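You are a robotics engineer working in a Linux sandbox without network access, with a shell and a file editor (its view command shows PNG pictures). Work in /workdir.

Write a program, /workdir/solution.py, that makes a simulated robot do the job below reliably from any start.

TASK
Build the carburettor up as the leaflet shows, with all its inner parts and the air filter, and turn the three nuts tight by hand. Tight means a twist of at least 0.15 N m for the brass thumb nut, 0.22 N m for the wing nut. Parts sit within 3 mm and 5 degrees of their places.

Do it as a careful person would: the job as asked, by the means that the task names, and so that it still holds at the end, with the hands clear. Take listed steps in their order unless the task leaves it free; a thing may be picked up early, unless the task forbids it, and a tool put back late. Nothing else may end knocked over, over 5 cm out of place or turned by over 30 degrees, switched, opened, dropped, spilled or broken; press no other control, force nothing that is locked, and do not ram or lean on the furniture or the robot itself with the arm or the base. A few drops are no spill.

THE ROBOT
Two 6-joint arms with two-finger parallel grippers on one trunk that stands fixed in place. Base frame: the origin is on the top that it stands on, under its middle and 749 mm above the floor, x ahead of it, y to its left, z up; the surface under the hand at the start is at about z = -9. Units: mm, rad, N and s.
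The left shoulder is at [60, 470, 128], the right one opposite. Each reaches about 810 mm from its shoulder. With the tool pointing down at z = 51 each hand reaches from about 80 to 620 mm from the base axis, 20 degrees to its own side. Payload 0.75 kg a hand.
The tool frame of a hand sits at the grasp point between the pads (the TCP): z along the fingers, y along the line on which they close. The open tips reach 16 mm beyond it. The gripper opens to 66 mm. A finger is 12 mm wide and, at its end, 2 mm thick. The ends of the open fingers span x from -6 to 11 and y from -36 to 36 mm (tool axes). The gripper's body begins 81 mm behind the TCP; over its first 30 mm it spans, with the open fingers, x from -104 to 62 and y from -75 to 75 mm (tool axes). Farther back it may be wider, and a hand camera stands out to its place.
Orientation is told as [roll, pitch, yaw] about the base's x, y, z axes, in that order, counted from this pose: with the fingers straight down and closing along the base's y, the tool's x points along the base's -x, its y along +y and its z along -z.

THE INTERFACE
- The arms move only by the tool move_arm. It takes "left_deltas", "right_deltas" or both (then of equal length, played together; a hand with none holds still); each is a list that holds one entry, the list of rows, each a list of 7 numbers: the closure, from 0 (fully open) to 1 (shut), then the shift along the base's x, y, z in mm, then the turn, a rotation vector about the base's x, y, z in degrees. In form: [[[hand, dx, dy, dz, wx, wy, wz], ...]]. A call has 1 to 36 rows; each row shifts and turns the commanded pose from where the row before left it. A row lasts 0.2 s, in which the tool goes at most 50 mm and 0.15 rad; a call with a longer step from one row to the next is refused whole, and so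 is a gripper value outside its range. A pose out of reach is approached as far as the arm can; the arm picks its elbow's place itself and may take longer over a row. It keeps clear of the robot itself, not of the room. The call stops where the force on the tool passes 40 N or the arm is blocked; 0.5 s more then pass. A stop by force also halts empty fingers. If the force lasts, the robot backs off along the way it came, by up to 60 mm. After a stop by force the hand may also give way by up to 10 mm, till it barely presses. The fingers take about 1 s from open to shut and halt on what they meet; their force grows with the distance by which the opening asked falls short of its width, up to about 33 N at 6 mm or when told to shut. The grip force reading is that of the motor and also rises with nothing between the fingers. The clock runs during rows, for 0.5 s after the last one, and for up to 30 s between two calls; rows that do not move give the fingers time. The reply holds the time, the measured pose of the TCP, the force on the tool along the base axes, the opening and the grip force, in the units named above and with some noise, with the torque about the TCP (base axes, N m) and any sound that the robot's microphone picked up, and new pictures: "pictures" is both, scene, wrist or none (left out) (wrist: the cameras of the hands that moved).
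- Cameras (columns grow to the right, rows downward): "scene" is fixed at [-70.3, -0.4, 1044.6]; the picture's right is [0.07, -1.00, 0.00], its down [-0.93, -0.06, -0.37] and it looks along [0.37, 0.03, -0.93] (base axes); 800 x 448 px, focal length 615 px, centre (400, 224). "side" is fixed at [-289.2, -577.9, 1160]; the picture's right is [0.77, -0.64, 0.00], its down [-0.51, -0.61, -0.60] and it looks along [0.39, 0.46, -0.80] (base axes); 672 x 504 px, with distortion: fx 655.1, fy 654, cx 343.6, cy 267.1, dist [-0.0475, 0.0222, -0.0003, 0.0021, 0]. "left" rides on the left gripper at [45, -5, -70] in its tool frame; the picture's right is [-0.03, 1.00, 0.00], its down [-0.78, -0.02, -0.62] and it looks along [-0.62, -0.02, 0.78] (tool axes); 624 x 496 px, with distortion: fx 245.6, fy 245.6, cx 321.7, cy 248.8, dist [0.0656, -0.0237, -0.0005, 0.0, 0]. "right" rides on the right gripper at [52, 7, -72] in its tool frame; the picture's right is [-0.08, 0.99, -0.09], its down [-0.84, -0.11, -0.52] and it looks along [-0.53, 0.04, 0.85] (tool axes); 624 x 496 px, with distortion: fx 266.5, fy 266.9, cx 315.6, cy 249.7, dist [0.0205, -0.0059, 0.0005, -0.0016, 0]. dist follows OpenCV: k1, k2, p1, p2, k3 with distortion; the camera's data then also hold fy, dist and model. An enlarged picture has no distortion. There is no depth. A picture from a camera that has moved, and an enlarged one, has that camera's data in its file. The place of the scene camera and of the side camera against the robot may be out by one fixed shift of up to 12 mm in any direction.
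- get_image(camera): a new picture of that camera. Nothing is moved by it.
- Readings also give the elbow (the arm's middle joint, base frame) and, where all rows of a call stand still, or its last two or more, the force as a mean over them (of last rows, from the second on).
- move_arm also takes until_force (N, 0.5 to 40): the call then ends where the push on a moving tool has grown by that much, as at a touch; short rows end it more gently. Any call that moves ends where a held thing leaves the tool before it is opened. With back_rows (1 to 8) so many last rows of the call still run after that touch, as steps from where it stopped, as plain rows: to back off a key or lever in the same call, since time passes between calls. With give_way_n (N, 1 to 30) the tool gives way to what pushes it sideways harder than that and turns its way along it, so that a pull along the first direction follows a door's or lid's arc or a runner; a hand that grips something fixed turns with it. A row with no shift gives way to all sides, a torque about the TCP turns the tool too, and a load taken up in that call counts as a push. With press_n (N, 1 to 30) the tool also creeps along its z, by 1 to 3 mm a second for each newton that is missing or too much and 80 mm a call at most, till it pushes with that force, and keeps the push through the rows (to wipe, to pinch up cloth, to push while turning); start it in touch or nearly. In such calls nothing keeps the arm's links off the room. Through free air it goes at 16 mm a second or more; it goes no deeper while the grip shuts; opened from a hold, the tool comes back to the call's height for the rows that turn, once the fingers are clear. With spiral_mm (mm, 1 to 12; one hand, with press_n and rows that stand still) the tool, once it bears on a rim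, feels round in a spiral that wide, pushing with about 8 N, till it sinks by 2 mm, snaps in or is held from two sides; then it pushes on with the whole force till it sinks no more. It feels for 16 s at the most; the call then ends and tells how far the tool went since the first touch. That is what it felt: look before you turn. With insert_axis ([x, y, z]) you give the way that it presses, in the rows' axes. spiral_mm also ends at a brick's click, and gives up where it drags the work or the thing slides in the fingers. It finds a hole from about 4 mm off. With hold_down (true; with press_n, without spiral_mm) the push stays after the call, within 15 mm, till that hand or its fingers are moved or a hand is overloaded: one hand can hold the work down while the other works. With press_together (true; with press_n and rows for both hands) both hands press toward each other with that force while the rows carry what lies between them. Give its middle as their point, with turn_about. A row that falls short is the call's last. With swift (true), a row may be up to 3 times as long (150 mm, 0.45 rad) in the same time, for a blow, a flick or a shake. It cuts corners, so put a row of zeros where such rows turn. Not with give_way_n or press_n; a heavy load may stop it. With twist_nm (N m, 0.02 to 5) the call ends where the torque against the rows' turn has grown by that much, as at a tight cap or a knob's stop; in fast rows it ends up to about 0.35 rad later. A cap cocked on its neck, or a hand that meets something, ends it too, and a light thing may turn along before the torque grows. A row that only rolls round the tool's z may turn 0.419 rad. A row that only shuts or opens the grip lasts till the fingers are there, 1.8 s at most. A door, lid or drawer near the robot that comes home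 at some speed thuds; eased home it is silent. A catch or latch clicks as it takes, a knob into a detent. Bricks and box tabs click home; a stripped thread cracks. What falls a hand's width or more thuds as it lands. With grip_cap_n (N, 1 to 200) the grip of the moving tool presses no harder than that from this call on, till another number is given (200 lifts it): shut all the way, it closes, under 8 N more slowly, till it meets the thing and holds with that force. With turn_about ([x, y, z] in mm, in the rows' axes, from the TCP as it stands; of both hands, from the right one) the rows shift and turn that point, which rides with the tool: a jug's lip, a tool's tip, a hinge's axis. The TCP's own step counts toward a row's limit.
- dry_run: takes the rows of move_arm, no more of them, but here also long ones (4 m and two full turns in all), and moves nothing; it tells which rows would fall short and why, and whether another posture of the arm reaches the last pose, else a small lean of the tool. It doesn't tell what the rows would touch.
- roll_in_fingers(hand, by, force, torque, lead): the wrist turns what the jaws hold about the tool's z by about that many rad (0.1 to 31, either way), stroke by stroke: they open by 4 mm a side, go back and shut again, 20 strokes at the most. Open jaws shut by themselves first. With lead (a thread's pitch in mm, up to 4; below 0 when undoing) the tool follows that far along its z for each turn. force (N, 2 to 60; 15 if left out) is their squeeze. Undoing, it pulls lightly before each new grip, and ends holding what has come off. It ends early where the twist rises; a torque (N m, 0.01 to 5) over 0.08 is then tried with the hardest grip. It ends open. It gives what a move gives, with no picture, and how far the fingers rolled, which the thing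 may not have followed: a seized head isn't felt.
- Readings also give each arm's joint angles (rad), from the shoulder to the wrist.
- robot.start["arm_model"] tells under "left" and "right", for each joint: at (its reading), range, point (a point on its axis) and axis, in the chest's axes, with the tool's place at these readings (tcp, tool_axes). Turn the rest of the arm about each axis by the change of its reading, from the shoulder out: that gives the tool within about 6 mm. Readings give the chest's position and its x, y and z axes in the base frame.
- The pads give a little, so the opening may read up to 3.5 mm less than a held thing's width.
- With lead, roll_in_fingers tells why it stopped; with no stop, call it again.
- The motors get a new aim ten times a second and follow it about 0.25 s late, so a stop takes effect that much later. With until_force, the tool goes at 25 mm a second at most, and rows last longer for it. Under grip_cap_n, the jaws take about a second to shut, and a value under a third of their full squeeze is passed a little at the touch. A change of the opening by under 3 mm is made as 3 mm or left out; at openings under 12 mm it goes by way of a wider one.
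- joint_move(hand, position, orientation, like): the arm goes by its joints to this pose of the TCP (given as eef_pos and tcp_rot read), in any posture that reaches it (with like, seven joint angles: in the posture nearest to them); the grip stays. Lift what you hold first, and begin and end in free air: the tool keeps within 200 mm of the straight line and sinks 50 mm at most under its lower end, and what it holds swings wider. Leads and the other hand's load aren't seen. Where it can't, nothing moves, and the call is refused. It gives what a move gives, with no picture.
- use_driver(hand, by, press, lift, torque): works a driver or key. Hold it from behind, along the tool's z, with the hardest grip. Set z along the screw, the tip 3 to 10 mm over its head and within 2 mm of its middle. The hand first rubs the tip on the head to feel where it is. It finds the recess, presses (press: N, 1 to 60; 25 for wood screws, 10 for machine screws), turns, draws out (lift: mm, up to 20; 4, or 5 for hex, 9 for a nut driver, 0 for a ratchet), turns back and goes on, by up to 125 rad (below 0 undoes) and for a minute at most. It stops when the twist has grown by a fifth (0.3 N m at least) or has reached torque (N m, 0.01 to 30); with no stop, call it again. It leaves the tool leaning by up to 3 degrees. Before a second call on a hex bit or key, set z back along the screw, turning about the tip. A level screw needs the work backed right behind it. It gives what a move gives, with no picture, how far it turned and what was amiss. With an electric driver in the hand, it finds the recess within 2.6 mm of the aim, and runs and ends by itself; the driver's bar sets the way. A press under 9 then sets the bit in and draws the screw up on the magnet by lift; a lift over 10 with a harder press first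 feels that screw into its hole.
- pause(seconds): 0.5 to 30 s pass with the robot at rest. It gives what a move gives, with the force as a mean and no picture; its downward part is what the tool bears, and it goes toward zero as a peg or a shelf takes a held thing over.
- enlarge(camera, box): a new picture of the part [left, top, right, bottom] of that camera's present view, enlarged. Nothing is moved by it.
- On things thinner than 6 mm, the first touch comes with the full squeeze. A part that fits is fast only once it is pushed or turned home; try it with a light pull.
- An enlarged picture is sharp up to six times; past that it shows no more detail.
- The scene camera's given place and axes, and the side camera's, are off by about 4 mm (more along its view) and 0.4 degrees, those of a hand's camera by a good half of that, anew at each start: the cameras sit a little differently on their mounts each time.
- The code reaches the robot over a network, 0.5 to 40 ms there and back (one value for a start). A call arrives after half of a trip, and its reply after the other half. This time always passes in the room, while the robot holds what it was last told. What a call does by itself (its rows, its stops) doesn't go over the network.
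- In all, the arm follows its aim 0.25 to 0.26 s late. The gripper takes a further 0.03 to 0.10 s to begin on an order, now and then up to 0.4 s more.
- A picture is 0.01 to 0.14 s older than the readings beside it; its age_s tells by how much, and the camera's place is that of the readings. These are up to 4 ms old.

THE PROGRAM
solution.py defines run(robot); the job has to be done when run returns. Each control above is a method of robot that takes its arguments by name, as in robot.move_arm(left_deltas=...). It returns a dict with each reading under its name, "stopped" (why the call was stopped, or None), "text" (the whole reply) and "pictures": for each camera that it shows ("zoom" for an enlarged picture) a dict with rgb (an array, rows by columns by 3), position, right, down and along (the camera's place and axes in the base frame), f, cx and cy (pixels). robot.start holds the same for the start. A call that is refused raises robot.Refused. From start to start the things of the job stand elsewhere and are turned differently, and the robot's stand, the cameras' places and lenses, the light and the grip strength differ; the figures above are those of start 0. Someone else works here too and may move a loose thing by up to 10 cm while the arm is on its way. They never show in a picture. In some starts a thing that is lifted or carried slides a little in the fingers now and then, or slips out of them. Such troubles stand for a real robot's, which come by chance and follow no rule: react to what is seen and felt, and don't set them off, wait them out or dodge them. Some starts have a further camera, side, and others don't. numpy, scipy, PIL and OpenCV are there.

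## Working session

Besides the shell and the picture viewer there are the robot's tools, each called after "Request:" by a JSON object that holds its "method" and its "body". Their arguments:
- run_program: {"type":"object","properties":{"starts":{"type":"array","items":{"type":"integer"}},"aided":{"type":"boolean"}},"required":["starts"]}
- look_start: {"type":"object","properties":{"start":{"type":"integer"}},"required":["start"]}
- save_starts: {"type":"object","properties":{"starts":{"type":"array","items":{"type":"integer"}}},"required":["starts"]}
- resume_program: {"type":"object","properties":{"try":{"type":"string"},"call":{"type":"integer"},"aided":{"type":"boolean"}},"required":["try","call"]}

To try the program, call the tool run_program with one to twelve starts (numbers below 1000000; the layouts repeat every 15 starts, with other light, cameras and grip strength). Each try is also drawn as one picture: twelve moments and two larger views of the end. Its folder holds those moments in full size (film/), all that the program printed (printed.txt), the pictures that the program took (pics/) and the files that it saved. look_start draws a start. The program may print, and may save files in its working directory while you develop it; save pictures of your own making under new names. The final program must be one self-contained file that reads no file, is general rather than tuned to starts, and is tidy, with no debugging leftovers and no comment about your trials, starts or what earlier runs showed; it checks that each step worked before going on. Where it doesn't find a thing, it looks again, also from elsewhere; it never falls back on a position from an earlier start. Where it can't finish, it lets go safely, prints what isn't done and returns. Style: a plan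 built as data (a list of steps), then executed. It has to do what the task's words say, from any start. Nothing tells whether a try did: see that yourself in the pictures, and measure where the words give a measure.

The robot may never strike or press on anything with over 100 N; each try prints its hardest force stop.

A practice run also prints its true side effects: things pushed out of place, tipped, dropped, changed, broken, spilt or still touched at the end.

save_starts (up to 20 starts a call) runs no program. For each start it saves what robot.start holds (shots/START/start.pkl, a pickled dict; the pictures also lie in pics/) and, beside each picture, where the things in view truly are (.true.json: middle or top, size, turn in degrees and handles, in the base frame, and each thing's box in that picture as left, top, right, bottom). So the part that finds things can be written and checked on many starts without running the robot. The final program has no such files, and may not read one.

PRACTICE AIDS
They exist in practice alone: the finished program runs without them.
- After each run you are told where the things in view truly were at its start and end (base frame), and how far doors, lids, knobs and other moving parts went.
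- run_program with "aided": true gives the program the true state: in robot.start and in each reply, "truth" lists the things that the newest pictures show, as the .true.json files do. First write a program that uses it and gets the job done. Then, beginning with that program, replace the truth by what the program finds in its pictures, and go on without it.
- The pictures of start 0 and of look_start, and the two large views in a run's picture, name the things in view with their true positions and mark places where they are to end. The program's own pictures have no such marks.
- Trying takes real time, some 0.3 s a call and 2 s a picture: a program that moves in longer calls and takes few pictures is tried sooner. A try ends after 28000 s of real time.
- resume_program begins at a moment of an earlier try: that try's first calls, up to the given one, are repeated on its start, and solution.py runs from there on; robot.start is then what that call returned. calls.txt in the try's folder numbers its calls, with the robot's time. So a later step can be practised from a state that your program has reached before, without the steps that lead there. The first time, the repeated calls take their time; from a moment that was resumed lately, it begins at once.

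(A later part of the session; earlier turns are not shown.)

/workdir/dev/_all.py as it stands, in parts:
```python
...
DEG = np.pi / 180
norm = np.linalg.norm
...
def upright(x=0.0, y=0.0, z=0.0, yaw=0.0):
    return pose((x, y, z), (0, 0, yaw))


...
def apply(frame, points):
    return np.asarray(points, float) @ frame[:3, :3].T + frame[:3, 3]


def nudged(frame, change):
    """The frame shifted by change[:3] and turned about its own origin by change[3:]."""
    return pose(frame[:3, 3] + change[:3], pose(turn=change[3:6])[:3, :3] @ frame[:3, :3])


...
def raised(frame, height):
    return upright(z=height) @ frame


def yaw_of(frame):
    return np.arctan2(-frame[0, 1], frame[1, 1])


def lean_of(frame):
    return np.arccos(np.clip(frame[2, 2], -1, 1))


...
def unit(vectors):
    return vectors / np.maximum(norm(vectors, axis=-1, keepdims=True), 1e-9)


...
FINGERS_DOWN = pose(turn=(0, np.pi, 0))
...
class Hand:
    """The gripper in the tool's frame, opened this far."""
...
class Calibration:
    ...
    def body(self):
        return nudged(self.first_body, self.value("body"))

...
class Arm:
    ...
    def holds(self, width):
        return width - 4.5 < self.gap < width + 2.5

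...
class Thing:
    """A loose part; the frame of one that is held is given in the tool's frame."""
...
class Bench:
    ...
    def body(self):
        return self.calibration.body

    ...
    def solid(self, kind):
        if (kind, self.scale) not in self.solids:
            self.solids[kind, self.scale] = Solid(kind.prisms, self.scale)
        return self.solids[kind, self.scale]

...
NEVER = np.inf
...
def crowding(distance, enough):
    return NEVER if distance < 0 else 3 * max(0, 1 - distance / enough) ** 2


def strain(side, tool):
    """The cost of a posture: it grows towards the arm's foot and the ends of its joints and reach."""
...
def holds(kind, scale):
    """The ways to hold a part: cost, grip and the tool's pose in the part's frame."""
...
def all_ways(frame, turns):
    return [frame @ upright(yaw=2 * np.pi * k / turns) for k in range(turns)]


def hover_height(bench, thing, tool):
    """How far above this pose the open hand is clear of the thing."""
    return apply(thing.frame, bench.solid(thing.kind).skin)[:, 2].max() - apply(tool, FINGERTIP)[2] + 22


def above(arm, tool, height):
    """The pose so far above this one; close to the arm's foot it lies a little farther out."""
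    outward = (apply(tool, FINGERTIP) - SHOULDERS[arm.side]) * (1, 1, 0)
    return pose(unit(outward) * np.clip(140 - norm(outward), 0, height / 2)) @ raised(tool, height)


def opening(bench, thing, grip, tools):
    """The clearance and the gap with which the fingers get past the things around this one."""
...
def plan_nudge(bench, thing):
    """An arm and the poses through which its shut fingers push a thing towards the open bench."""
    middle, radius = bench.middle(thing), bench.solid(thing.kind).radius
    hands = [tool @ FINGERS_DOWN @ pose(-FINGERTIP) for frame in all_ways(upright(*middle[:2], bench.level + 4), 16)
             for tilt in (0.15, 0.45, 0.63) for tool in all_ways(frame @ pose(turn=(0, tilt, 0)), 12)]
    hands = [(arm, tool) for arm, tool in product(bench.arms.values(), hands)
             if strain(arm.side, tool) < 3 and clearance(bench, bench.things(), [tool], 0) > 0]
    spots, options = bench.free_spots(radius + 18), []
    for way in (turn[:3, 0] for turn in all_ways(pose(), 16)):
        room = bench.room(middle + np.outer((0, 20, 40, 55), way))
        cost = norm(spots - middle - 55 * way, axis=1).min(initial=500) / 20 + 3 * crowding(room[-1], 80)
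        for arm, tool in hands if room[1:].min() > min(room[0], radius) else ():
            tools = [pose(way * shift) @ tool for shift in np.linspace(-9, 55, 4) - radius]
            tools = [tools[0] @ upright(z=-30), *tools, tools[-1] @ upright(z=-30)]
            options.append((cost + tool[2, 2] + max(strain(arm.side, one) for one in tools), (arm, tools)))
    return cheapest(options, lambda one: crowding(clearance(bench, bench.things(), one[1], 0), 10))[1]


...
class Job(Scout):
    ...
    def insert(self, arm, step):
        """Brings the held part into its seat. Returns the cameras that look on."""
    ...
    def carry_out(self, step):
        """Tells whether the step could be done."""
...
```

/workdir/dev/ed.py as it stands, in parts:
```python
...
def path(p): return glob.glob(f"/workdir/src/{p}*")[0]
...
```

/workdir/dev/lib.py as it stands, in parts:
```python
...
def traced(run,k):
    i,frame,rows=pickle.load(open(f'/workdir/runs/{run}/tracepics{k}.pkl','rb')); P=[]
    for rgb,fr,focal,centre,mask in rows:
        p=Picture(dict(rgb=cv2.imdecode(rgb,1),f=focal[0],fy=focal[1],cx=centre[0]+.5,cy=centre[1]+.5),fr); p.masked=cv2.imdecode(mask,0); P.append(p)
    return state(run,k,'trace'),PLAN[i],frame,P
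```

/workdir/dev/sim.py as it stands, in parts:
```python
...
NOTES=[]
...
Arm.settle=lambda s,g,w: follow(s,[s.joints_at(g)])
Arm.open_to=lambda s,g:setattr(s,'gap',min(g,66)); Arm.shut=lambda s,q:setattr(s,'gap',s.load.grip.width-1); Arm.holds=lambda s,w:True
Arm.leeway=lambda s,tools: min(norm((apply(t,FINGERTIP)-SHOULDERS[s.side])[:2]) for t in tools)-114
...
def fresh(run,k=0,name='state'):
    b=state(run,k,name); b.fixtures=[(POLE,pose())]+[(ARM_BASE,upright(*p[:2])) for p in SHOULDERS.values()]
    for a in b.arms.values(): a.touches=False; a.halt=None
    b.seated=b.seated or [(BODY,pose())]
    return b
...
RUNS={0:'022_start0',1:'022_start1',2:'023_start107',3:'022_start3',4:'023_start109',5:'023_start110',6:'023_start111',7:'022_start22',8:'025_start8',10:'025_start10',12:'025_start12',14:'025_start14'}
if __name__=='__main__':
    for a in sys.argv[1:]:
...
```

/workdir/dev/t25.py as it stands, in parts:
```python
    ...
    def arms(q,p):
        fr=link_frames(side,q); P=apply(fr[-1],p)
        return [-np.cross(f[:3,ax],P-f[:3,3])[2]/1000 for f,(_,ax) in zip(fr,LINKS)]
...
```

```bash
cd /workdir && cat src/60_bench.py src/75_scout.py
```

```text
# ---------------------------------------------------------------------------------------------
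# The bench: what stands where, and the looks that tell it
# ---------------------------------------------------------------------------------------------

POSSIBLE, SURE, IN_USE = 0.25, 0.55, 2.0
STOCK = {FILTER: 1, LID: 1, GASKET: 1, COVER: 1, RACK: 1, BOOSTER: 2, CHOKE: 2, STRAINER: 1,
         THUMB_NUT: 2, FLOAT: 1, WING_NUT: 1}
POLE = Solid([tube(-20, 60, 52), tube(0, 105, 33), tube(0, 500, 26, frame=pose((0, 0, 95), (0, -0.33, 0)))])
ARM_BASE = Solid([Prism(-20, 12, Outline(150, 102, x=-48)), tube(0, 85, 72), tube(0, 170, 50)])
BULK = Solid([Prism(-200, -81, Outline(83, 75, x=-21)), Prism(-100, -56, Outline(24, 34, x=60)),
              Prism(-81, 16, Outline(22, 50, x=4))])


@dataclass(eq=False)
class Thing:
    """A loose part; the frame of one that is held is given in the tool's frame."""
    kind: Kind
    frame: np.ndarray
    likeness: float = 1.0
    grip: Grip = None


class Bench:
    def __init__(self, robot):
        self.robot = robot
        self.lenses = robot.start["pictures"]
        self.fixed = [name for name in ("scene", "side") if name in self.lenses]
        self.calibration = Calibration(robot.start)
        self.arms = {side: Arm(robot, side, self.calibration) for side in SHOULDERS}
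        self.loose, self.seated = [], [(BODY, pose())]
        self.leaflet, self.bare_spots, self.failed_grasps, self.solids = [], [], [], {}
        self.fixtures = [(POLE, pose())] + [(ARM_BASE, upright(*place[:2])) for place in SHOULDERS.values()]

    @property
    def body(self):
        return self.calibration.body

    @property
    def scale(self):
        return round(self.calibration.scale, 3)

    @property
    def level(self):
        return self.body[2, 3] - BODY.levels[0] * self.scale

    def solid(self, kind):
        if (kind, self.scale) not in self.solids:
            self.solids[kind, self.scale] = Solid(kind.prisms, self.scale)
        return self.solids[kind, self.scale]

    @property
    def assembly(self):
        """The body with the parts that are seated, and its pose."""
        stage = len(self.seated), self.scale
        if stage not in self.solids:
            prisms = [prism for kind, frame in self.seated for prism in moved(kind.prisms, frame)]
            self.solids[stage] = Solid(prisms, self.scale)
        return self.solids[stage], self.body

    def seat(self, step):
        return self.body @ scaled(dict(self.seated)[step.on] @ step.seat, self.scale)

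    def middle(self, thing):
        return apply(thing.frame, self.solid(thing.kind).middle)

    def other(self, arm):
        return next(one for one in self.arms.values() if one is not arm)

    def things(self, but=None):
        """The solid and the pose of all that is known to stand on the bench."""
        loose = [(self.solid(one.kind), one.frame) for one in self.loose if one is not but]
        return loose + self.fixtures + self.leaflet + [self.assembly]

    def obstacles(self, arm):
        return self.things() + [(BULK, self.other(arm).tool)]

    def room(self, points):
        """How far each point is from the things that stand on the bench."""
        return np.min([solid.distance(frame, points) for solid, frame in self.things()], axis=0)

    # Pictures

    def camera_frame(self, camera):
        mount = self.calibration.mount(camera)
        return self.arms[camera].tool @ mount if camera in self.arms else mount

    def enlarged(self, camera, corner, size):
        box = np.rint(np.r_[corner, corner + size]).astype(int).tolist()
        return self.robot.enlarge(camera=camera, box=box)["pictures"]["zoom"]

    def picture(self, camera, corner, size, pieces):
        """This part of a camera's view with the fingers masked, taken in so many pieces a side."""
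        data = self.enlarged(camera, corner, size)
        if pieces > 1:
            piece = size / (pieces - 0.2)
            data = stitched(data, [self.enlarged(camera, corner + (size - piece) * k / (pieces - 1), piece)
                                   for k in np.ndindex(pieces, pieces)])
        picture = Picture(data, self.camera_frame(camera))
        for arm in self.arms.values():
            for finger in apply(arm.tool, Hand(arm.gap).fingers):
                for section in range(3):
                    picture.mask(finger[section:section + 2].reshape(-1, 3))
        return picture

    def look(self, camera, point, radius, pieces=1):
        """An enlarged picture of what lies within the radius of the point."""
        whole = Picture(self.lenses[camera], self.camera_frame(camera))
        size = whole.size * np.clip(2 * radius * whole.pixels_per_mm(point) / whole.size[1], 1 / 6, 1)
        corner = np.clip(whole.project(point) - size / 2, 0, whole.size - size)
        return self.picture(camera, corner, size, pieces)

    def overview(self, camera):
        """All that the camera sees, in one sharp picture."""
        return self.picture(camera, np.zeros(2), np.array(self.lenses[camera]["rgb"].shape[1::-1]), 3)

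    def body_in(self, picture, doubt, others):
        solid, body = self.assembly
        doubts = [doubt] * 3 + [doubt / 200] * 3
        frames = [body @ upright(yaw=yaw) for yaw, in lattice((doubt / 140, 0.04))]
        found = locate(solid, frames, [picture], 2 * doubt, doubts, others, step=max(1.0, doubt / 6))
        for reach in (8, 5, 3) if doubt > 3 else ():
            again = fit(solid, found.frame, [picture], doubts, reach, others)
            found = again if again.support > found.support - 0.02 else found
        return found

    def look_at_body(self, camera, point, radius, doubt=1.5, others=(), pieces=1):
        """A look and the body as found in it, which also goes into the calibration."""
        picture, arm = self.look(camera, point, radius, pieces), self.arms.get(camera)
        found = self.body_in(picture, doubt, others)
        if found.support < 0.55:
            wider = self.body_in(picture, doubt + 5, others)
            found = wider if wider.support > found.support + 0.06 else found
        solid, body = self.assembly  #D
        dbg_pic(picture, [(solid, found.frame)], f"{camera} body {found.support:.2f} {difference(found.frame, body) * [1, 1, 1, 57, 57, 57]}", level=2)  #D
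        if found.support > 0.6:
            self.calibration.add(camera, picture, found, *((arm.joints, arm.moment) if arm else ()))
            if self.calibration.surprise > 25: dbg("  surprise", camera, self.calibration.surprise)  #D
        return picture, found

    def placed(self, camera, picture, found, others):
        """The picture with the pose that best suits both the calibration and the body found in it."""
        solid, body = self.assembly
        seen, picture.frame = inverse(picture.frame) @ found.frame, self.camera_frame(camera)
        close = fit(solid, picture.frame @ seen, [picture], [1] * 3 + [0.002] * 3, 1.3, others, body)
        dbg("  placed", camera, "%.2f %.2f" % (found.support, close.support), difference(close.frame, body) * [1, 1, 1, 57, 57, 57], level=2)  #D
        if close.support > found.support - 0.1:
            seen = inverse(picture.frame) @ close.frame
        picture.frame = body @ inverse(seen)
        return picture

    def looks_at_body(self, cameras, point, radius, others, pieces=1):
        """Looks that are placed by the body in them; if none shows it, they keep their own poses."""
        looks = [(camera, *self.look_at_body(camera, point, radius, 1.5, others, pieces)) for camera in cameras]
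        return ([self.placed(*look, others) for look in looks if look[2].support > 0.35]
                or [look[1] for look in looks])

    def look_at_fingers(self, arm):
        """Ties a hand's camera to its fingers."""
        picture = self.look(arm.side, apply(arm.tool, (3, 0, 4)), 40)
        picture.masked[:] = 0
        found = locate(Hand(arm.gap), [arm.tool], [picture], 5, [3] * 3 + [0.004] * 3, rise=6)
        dbg_pic(picture, [(Hand(arm.gap), found.frame)], f"fingers {found.support:.2f} {apply(inverse(arm.tool), found.frame[:3, 3])}")  #D
        return found.support > 0.45 and self.calibration.add(arm.side, picture, found, fingers=True)

    # Finding things

    def find_body(self, pictures):
        area = at_height(lattice((300, 2.5), (400, 2.5)) + (250, 0), -5)
        found = [one for picture in pictures for one in candidates(picture, BODY, USUAL_SCALE, area, 12)]
        score, frame = max(found, key=itemgetter(0), default=(0, None))
        dbg("body", score, frame[:3, 3], yaw_of(frame) / DEG)  #D
        if score > 0.35:
            self.calibration.begin(upright(*frame[:3, 3], yaw_of(frame)))
        return score > 0.35

    def find_leaflet(self, pictures):
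        """The leaflet stands behind the body and leans back; its foot is where the paper begins."""
        xs, ys, feet = np.arange(-400, 400, 5.0), np.arange(140, 400, 5.0), []
        ground = raised(self.body, self.level - self.body[2, 3])
        grid = apply(ground, np.stack(np.meshgrid(xs, ys, [0]), -1))
        for picture in pictures:
            paper = np.uint8(picture.share(grid, "paper") > 0.5)
            paper = cv2.morphologyEx(paper, cv2.MORPH_OPEN, np.ones((1, 41)), borderValue=0)
            rows = np.flatnonzero(paper.any(1))
            if len(rows) and rows[0] > 4:
                feet.append((ys[rows[0]] - 5, *xs[paper[rows[0]:rows[0] + 4].any(0)][[0, -1]]))
        if feet:
            foot, left, right = max(feet, key=lambda one: min(one[2] - one[1], 380) - one[0])
            board = Prism(0, 300, Outline((right - left) / 2 + 10, 60, y=60))
            self.leaflet = [(Solid([board]), ground @ pose(((left + right) / 2, foot, 0), (-20 * DEG, 0, 0)))]
        dbg("leaflet", feet)  #D

    def free_area(self, picture):
        """Points on the bench within reach that the picture shows."""
        area = at_height(lattice((400, 2.5), (640, 2.5)) + (200, 0), self.level)
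        area = area[np.min([norm(area - place, axis=1) for place in SHOULDERS.values()], axis=0) < 640]
        area = area[picture.cells(picture.project(area))[2] & (norm(area[:, :2], axis=1) > 55)]
        for solid, frame in [(Solid([Prism(-60, 25, DECK)], self.scale), self.body)] + self.leaflet:
            area = area[~solid.hides(frame, picture, area + (0, 0, 20))]
        return area

    def survey(self, pictures, kind, areas):
        """Where the pictures may show parts of this kind that aren't known yet, likeliest first."""
        found = []
        for picture, area in zip(pictures, areas):
            for thing in self.loose:
                if thing.likeness > SURE:
                    corner = self.solid(thing.kind).skin.max(0) - self.solid(thing.kind).middle
                    local = apply(inverse(thing.frame), area) - self.solid(thing.kind).middle
                    area = area[Outline(*corner[:2], corner[:2].min()).distance(local) > 2]
            found += [Thing(kind, frame, score) for score, frame in candidates(picture, kind, self.scale, area)]
        places = np.array([self.middle(thing) for thing in found])
        best = peaks([thing.likeness - POSSIBLE for thing in found], places, 6, self.solid(kind).radius)
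        return [found[k] for k in best]

    def blots(self, picture, area, kind):
        """Points where the bench shows something unknown that has this kind's colour and size."""
        solid, patches = self.solid(kind), area[:, None] + at_height(lattice((3, 3), (3, 3)), 0)
        shares = picture.share(patches, kind.colours) - picture.share(patches, "green")
        area, shares = area[shares > 0.35], shares[shares > 0.35]
        for other, frame in self.things():
            shares[other.hides(frame, picture, area, 6)] = 0
        return area[peaks(shares * on_bench(picture, area, solid.radius + 12) - 0.3, area, 3, 60)]

    def fallen(self, kind, frame, pictures, seat):
        """The likeliest pose in the pictures of a part that has fallen from the frame."""
        solid = self.solid(kind)
        middle, step, reach = apply(frame, solid.middle), 2.4 + solid.radius / 50, 110 - solid.radius
        half = max(middle[2] - self.level, 0) / 2 + 10
        places = lattice((reach, step), (reach, step), (half, step)) + (*middle[:2], self.level + half)
        room = np.minimum(self.room(places), places[:, 2] - self.level)
        places = places[(room > -4) & (room < solid.radius + 3)]
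        around = places[:, None] + 0.5 * solid.radius * lattice((1, 1), (1, 1), (1, 1))
        places = places[np.mean([picture.share(around, kind.colours) > 0 for picture in pictures], axis=0) > 0.5]
        twins = [one.frame for one in self.loose if one.kind is kind]
        twins += [self.body @ scaled(place, self.scale) for one, place in self.seated if one is kind]
        others = [(other, place) for other, place in self.things() if other.distance(place, [middle])[0] < 120]

        def odds(place):
            """How well this pose goes with the part's colour and with the things that are known."""
            core = apply(place, solid.core)
            if any(norm(apply(twin - place, solid.middle)) < 8 for twin in twins):
                return 0.0
            overlap = np.maximum(np.maximum(-self.room(core), self.level - core[:, 2]), 0).mean()
            share = np.mean([picture.share(core, kind.colours) for picture in pictures])
            return min(1.0, 0.5 + share) / (1 + overlap ** 2)

        yaw = yaw_of(pose(turn=turn_between(frame[:3, 2], np.eye(3)[2])) @ frame)
        scores, frames = zip(*tumbled_poses(kind, solid, pictures, np.r_[places, [middle]], yaw, step), (0, seat))
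        marks = np.array([np.r_[apply(place, solid.middle), place[:3, 2] * solid.radius] for place in frames])
        starts = [frames[k] for k in peaks(np.multiply(scores, list(map(odds, frames))), marks, 16, 8)]
        found = []
        for start in starts + [seat, frame]:
            turns = ways_round(kind, 0.25) if kind.turns > 1 else [pose()]
            place = locate(solid, [start @ turn for turn in turns], pictures, 2, [4] * 3 + [0.2] * 3, others, 3, 2).frame
            place = fit(solid, place, pictures, [4] * 3 + [0.2] * 3, 2, others).frame
            supports = [fit(solid, place, [picture], [1] * 3 + [0.03] * 3, 1, others).support for picture in pictures]
            found.append(Thing(kind, place, np.mean(supports) * odds(place)))
        dbg("  fallen", kind.name, len(places), np.array([t.likeness for t in found]))  #D
        return max(found, key=attrgetter("likeness"))

    def free_spots(self, radius):
        """Bare points of the bench with nothing within the radius."""
        return self.bare_spots[self.room(self.bare_spots) > radius]

    def take_stock(self, pictures):
        areas = [self.free_area(picture) for picture in pictures]
        for kind, count in STOCK.items():
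            found = self.survey(pictures, kind, areas)
            dbg(kind.name, [(round(t.likeness, 2), self.middle(t).round()) for t in found[:count + 1]])  #D
            self.loose += found[:count]
            if kind is RACK and found:
                self.loose += [Thing(part, found[0].frame @ scaled(slot, self.scale)) for part, slot in RACK_SLOTS]
        spots = at_height(lattice((180, 15), (300, 15)) + (280, 0), self.level)
        discs = spots[:, None] + at_height(lattice((25, 5), (25, 5)), 0)
        self.bare_spots = spots[np.any([picture.share(discs, "green") > 0.95 for picture in pictures], axis=0)]
        self.bare_spots = self.free_spots(25)
        dbg("bare", len(self.bare_spots))  #D
        for picture in pictures: dbg_pic(picture, [(self.solid(t.kind), t.frame) for t in self.loose] + self.fixtures + self.leaflet, "stock")  #D


# ---------------------------------------------------------------------------------------------
# Scouting: moving the hands about to find the body and the parts
# ---------------------------------------------------------------------------------------------

PARKED = {"left": upright(300, 660, 290, 0.6) @ FINGERS_DOWN, "right": upright(300, -640, 290, -0.6) @ FINGERS_DOWN}
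TRACED = 0.52
CALIBRATION_VIEWS = [(0, 130, 200, 0.3), (0, 45, 190, 0), (1.3, 45, 180, 0), (-1.3, 45, 180, 0), (0.7, 130, 150, 0.45)]


class Scout:
    def __init__(self, robot):
        self.robot, self.bench = robot, Bench(robot)

    def park(self, arm):
        if norm(difference(PARKED[arm.side], arm.tool)) > 40:
            travel(self.bench, arm, PARKED[arm.side])

    def go(self, arm, goal, *later):
        """Takes an arm to the goal. The other one makes way for that, and for these later poses."""
        bench, other = self.bench, self.bench.other(arm)
        route = plan_route(bench, arm, goal)
        tools = [raised(tool, 30) for tool in (goal, *later)]
        if route[0] < 0 or clearance(bench, [(BULK, other.tool)], tools, WIDE_OPEN, arm.load) < 30:
            self.park(other)
            route = None
        travel(bench, arm, goal, route)

    def get_ready(self):
        bench = self.bench
        for arm in bench.arms.values():
            arm.follow(joint_path(arm.side, [arm.joints, lifted(arm.side, arm.joints, 290, 0),
                                             joints_for(arm.side, PARKED[arm.side])]), careful=False)
            arm.fix_aim()
        pictures = {camera: bench.overview(camera) for camera in bench.fixed}
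        if not bench.find_body(pictures.values()):
            raise Missing("the carburettor's body is not in sight")
        for camera in bench.fixed:
            bench.look_at_body(camera, bench.body[:3, 3], 100, doubt=12)
        bench.find_leaflet(pictures.values())
        for arm in bench.arms.values():
            self.calibrate(arm)
            self.park(arm)
        dbg("calibrated", bench.body[:3, 3], yaw_of(bench.body) / DEG, "scale", 100 * bench.scale, "level", bench.level, len(bench.calibration.sightings), *[bench.calibration.value(s + " joints") / DEG for s in SHOULDERS])  #D
        for camera, picture in pictures.items():
            picture.frame = bench.camera_frame(camera)
        bench.find_leaflet(pictures.values())
        bench.take_stock(list(pictures.values()))

    def calibrate(self, arm):
        """Looks at the body from several sides, and at the fingers against it."""
        bench, fingers = self.bench, 0
        arm.open_to(WIDE_OPEN)
        for k, (turn, back, up, tilt) in enumerate(CALIBRATION_VIEWS):
            point = bench.body[:3, 3]
            heading = heading_to(arm.side, point)
            tools = [upright(*point, heading) @ pose(turn=(0, -lean, 0)) @ viewpoint((0, 0, 0), turn, back, up, tilt)
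                     for lean in np.arange(0, 0.9, 0.1)]
            tools = [tool for tool in tools if strain(arm.side, tool) < 3
                     and clearance(bench, bench.obstacles(arm), [tool], WIDE_OPEN) > 25]
            with suppress(Mishap):
                for tool in tools[:1]:
                    travel(bench, arm, tool)
                    bench.look_at_body(arm.side, point, 110 if k < 2 else 85, doubt=(18, 12, 8, 5, 5)[k])
                    if fingers < 2:
                        fingers += bench.look_at_fingers(arm)
        if not any(one.camera == arm.side for one in bench.calibration.sightings):
            raise Mishap(f"the {arm.side} hand's camera does not see the body")

    def hover(self, point, distance, turn=0.0):
        """Brings a free hand's camera to look down at the point from this far. Returns that arm."""
        bench = self.bench
        options = [(arm, viewpoint(point, heading_to(arm.side, point) + turn + extra,
                                   distance * np.sin(0.38 + tilt), distance * np.cos(0.38 + tilt), tilt),
                    4 * abs(tilt) + abs(extra))
                   for arm in bench.arms.values() if not arm.load
                   for extra in (0, 0.7, -0.7, 1.5, -1.5, 2.4, -2.4) for tilt in (0, 0.25, 0.5, -0.3)]
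        cost, best = cheapest(
            [(cost + strain(arm.side, tool), (arm, tool)) for arm, tool, cost in options],
            lambda one: crowding(clearance(bench, bench.things(), [one[1]], WIDE_OPEN) - 15, 20))
        with suppress(Mishap):
            if cost < NEVER:
                arm, tool = best
                arm.closure = 0.0
                self.go(arm, tool)
                return arm
        return None

    def views(self, near):
        """Pictures to search in: around the point, from the fixed cameras, then all over the bench."""
        bench = self.bench
        first = [] if near is None else [(np.r_[near[:2], bench.level], turn) for turn in (0, 1.2)]
        sweep = sorted(at_height(lattice((150, 150), (450, 150)) + (270, 0), bench.level),
                       key=lambda point: point[1] if near is None else norm(point - near))
        for point, turn in first + [(None, 0)] + [(point, 0) for point in sweep]:
            if point is None:
                for arm in bench.arms.values():
                    self.park(arm)
                yield [bench.overview(camera) for camera in bench.fixed]
            elif arm := self.hover(point, 270, turn):
                yield [bench.look(arm.side, point, 140)]

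    def confirm(self, step, thing):
        """Looks closely at what may be the step's part, and corrects its pose and likeness."""
        bench, radius = self.bench, self.bench.solid(thing.kind).radius
        point = bench.middle(thing)
        arm = self.hover(point, 160 + radius) or self.hover(point, 270)
        if not arm:
            return False
        picture = bench.look(arm.side, point, radius + 45)
        area = at_height(lattice((25, 1.5), (25, 1.5)) + point[:2], bench.level)
        thing.likeness, thing.frame = max(candidates(picture, thing.kind, bench.scale, area, 3),
                                          key=itemgetter(0), default=(0, thing.frame))
        dbg_pic(picture, [(bench.solid(thing.kind), thing.frame)], f"confirm {thing.kind.name} {thing.likeness:.2f} {thing.frame[:3, 3]}")  #D
        if 0.45 < thing.likeness < 0.6:
            traced = self.trace(step, thing.frame)
            if traced.likeness > max(thing.likeness, TRACED):
                thing.likeness, thing.frame = traced.likeness, traced.frame
        return thing.likeness > 0.45

    def trace(self, step, frame):
        """Looks from three sides for the step's part, fallen from this pose. Returns the likeliest find."""
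        bench, pictures, solid = self.bench, [], self.bench.solid(step.kind)
        point = apply(frame, solid.middle)
        point[2] = (point[2] + bench.level) / 2
        for turn in 1.4, -1.4, 0:
            arm = self.hover(point, 240, turn)
            if arm and norm(point - bench.body[:3, 3]) < 90:
                pictures += bench.looks_at_body([arm.side], point, 125, [(solid, bench.seat(step))], pieces=2)
            elif arm:
                pictures.append(bench.look(arm.side, point, 125, pieces=2))
        if not pictures:
            return Thing(step.kind, frame, 0.0)
        dbg_trace(self, step, frame, pictures)  #D
        thing = bench.fallen(step.kind, frame, pictures, bench.seat(step))
        for picture in pictures: dbg_pic(picture, [(bench.solid(step.kind), thing.frame)], f"trace {thing.likeness:.2f} {bench.middle(thing)} lean {lean_of(thing.frame) / DEG:.0f}", level=1 + (picture is not pictures[-1]))  #D
        return thing

    def search(self, step, frame, fallen):
        """Looks for the step's part, last seen at this pose if at all. It may stand upright or lie anyhow."""
        bench, kind, points = self.bench, step.kind, []
        finds = [self.trace(step, frame) if fallen else Thing(kind, frame, 0.0)]
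        for pictures in self.views(None if frame is None else frame[:3, 3]) if finds[0].likeness < TRACED else ():
            areas = [bench.free_area(picture) for picture in pictures]
            found = bench.survey(pictures, kind, areas)
            for picture in pictures: dbg_pic(picture, [(bench.solid(kind), t.frame) for t in found], f"search {[round(t.likeness, 2) for t in found]} {bench.blots(picture, bench.free_area(picture), kind).round()}")  #D
            for thing in found[:3]:
                if self.confirm(step, thing):
                    return thing
            for point in np.concatenate([bench.blots(*view, kind) for view in zip(pictures, areas)]):
                if all(norm(point - one) > 50 for one in points):
                    points.append(point)
                    finds.append(self.trace(step, pose(point)))
                    if finds[-1].likeness >= TRACED:
                        return finds[-1]
        thing = max(finds, key=attrgetter("likeness"))
        if thing.likeness > 0.38:
            return thing
        raise Missing(f"the {kind.name} is nowhere to be seen")
```

```bash
cd /workdir && sed -i "s/Arm.shut=lambda s,q:setattr(s,'gap',s.load.grip.width-1)/Arm.shut=lambda s,q:setattr(s,'gap',s.load.grip.width-1 if s.load else 0)/" dev/sim.py && cat > /tmp/w.py <<'E'
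import sys; sys.path.insert(0,'/workdir/dev')
from sim import *
for k in (4,5,6,7):
    _,step,frame,P=traced('035_start156',k); b=fresh('035_start156',k,'trace')
    th=Thing(step.kind,frame,2); b.loose=[t for t in b.loose if t.kind is not step.kind]+[th]
    print(k,frame[:3,3],frame[:3,2],frame[:3,0],'body',b.body[:3,3])
    for cost,grip,hold in holds(th.kind,b.scale):
        t=lean_of(hold@FINGERS_DOWN)/DEG
        if not 34<t<150: continue
        for arm in b.arms.values():
            for f in all_ways(frame,2):
                tool=f@hold
                if not(tool[2,2]<-.55 and abs(tool[2,1])<.5): continue
                way=[above(arm,tool,s*hover_height(b,th,tool)) for s in (0,.4,1)]
                st=max(strain(arm.side, way[0]), strain(arm.side, raised(way[-1], 30)))
                o=opening(b,th,grip,way)
                low=apply(tool,Hand(o[1]).skin)[:,2].min()-b.level
                if st<NEVER and o[0]>-12: print('  ',arm.side,round(grip.yaw,2),round(t),'strain %.1f'%st,'clear %.1f gap %.0f low %.1f'%(*o,low))
E
timeout 300 python /tmp/w.py | head -90
```

```text
4 [127.5   92.5   -8.29] [0. 0. 1.] [1. 0. 0.] body [284.12  55.23  58.81]
   left 1.57 36 strain 0.0 clear -7.5 gap 35 low 7.8
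   left 1.57 44 strain 1.4 clear -7.5 gap 35 low 6.4
   left 1.27 44 strain 2.5 clear 0.1 gap 35 low 4.1
   left 1.27 44 strain 2.2 clear -7.8 gap 35 low 5.0
5 [177.88 130.24  -0.75] [ 0.9   0.44 -0.06] [-0.4   0.86  0.3 ] body [284.12  55.23  58.81]
   left 1.27 108 strain 0.1 clear -11.7 gap 45 low -0.7
   left 1.27 116 strain 0.3 clear -10.5 gap 45 low -0.5
   right 1.27 116 strain 2.2 clear -10.5 gap 45 low -0.5
   left 1.27 116 strain 0.1 clear -10.7 gap 45 low -0.3
   right 1.27 116 strain 2.1 clear -10.7 gap 45 low -0.3
   left 1.27 124 strain 0.3 clear -11.6 gap 45 low -0.1
   right 1.27 124 strain 1.1 clear -11.6 gap 45 low -0.1
   left 1.27 124 strain 0.1 clear -11.7 gap 45 low 0.4
   right 1.27 124 strain 1.1 clear -11.7 gap 45 low 0.4
   left 1.27 132 strain 0.4 clear -9.4 gap 45 low 0.2
   right 1.27 132 strain 0.3 clear -9.4 gap 45 low 0.2
6 [172.71 101.58  -1.74] [ 0.91  0.41 -0.05] [-0.38  0.89  0.25] body [284.12  55.23  58.81]
   left 1.57 132 strain 0.3 clear -11.3 gap 45 low -6.6
   right 1.57 132 strain 0.4 clear -11.3 gap 45 low -6.6
   left 1.27 108 strain 0.2 clear -11.5 gap 45 low -2.6
   right 1.27 108 strain 1.9 clear -11.5 gap 45 low -2.6
   left 1.27 116 strain 0.3 clear -10.6 gap 45 low -2.4
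   right 1.27 116 strain 0.9 clear -10.6 gap 45 low -2.4
   left 1.27 124 strain 0.4 clear -8.4 gap 45 low -2.0
   right 1.27 124 strain 0.2 clear -8.4 gap 45 low -2.0
   left 1.27 132 strain 0.4 clear -1.1 gap 35 low -1.4
   right 1.27 132 strain 0.3 clear -1.1 gap 35 low -1.4
7 [187.84  54.87  -1.67] [-0.2   0.98 -0.02] [-0.93 -0.18  0.33] body [284.12  55.23  58.81]
```

```bash
cd /workdir && cat > /tmp/e.py <<'E'
import sys; sys.path.insert(0,'/workdir/dev'); from ed import *
sub('70',"""        room = bench.room(middle + np.outer((0, 20, 40, 55), way))
        cost = norm(spots - middle - 55 * way, axis=1).min(initial=500) / 20 + 3 * crowding(room[-1], 80)
""","""        track = middle + np.outer((0, 20, 40, 55), way)
        room, headroom = bench.room(track), bench.room(track + (0, 0, 110))
        cost = norm(spots - track[-1], axis=1).min(initial=500) / 40 - min(headroom[-1], 130) / 8
""")
E
python /tmp/e.py; cat > dev/replan.py <<'E'
import sys; sys.path.insert(0,'/workdir/dev')
from sim import *
def replay(b,step,frame):
    job=Job.__new__(Job); job.bench=b; job.robot=None; job.last_seen=None; job.has_fallen=False; t0=time.time(); NOTES.clear()
    def search(step,frame,fallen):
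        NOTES.append(f'at {frame[:2,3].round()}')
        if lean_of(frame)<.4: frame=upright(*frame[:2,3],b.level,yaw_of(frame))
        elif abs(lean_of(frame)-1.68)<.02:
            ax=unit(np.cross(frame[:3,2],[0,0,1])); frame=nudged(frame,np.r_[0,0,0,ax*.11]); frame=raised(frame,b.level-apply(frame,b.solid(step.kind).skin)[:,2].min())
        return Thing(step.kind,frame,2)
    job.search=search; b.loose=[t for t in b.loose if t.kind is not step.kind]+[Thing(step.kind,frame,2)]
    lib.print=lambda t:NOTES.append(t)
    ok=job.carry_out(step)
    return ok,[re.sub(r'\[.*?\]','',n) if n.startswith('plan') else n for n in NOTES if 'inf' not in n],round(time.time()-t0)
if __name__=='__main__':
    run,k=sys.argv[1],int(sys.argv[2]); _,step,frame,P=traced(run,k)
    print(replay(fresh(run,k,'trace'),step,frame))
E
(for k in 5 7; do timeout 400 python dev/replan.py 035_start156 $k 2>&1 | tail -3 | cut -c1-800; done) & (timeout 500 python dev/sim.py 14 1 r3 2>&1 | cut -c1-500); wait
```

```text
14 [156. 163.] -128 52s 1667 lllllrrrrr | 8: tilt 36 h 0.0 | 11: tilt 44 h 0.0 | 12: plan thumb nut inf; put down at [240.04 41.06 24.19] lean 0.0 hand 20.0 | 13: plan thumb nut inf; put down at [265. -0. 23.84] lean 0.0 hand 0.0
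1 [200. 115.] -103 41s 1376 lllllrrrrr | 8: tilt 36 h 0.0 | 11: tilt 28 h 0.0 | 13: plan thumb nut inf; put down at [307.99 -3.7 19.65] lean 0.0 hand 20.0
r3 [247. -40.] -82 45s 1321 lllllrrrrr | 16: plan wing nut inf; put down at [398.51 -49.75 13.7 ] lean 0.0 hand 36.0
(True, ['at [151. 157.]', 'plan wing nut 68.1 left  t', 'put down at [114.82 -51.3 6.3 ] lean 93.6 hand 9.6', 'at [100. -45.]', 'plan wing nut 22.0 right  til', 'put down at [ 97.75 180.3 15.33] lean 20.1 hand 41.1', 'at [100. 180.]'], 184)
(False, ['Trouble: no hand can get at the wing nut.', 'at [188.  55.]', 'Trouble: no hand can get at the wing nut.'], 110)
```

```bash
cd /workdir && cp -r src src_bak6 && ./build.py
```

```text
2552 lines
```

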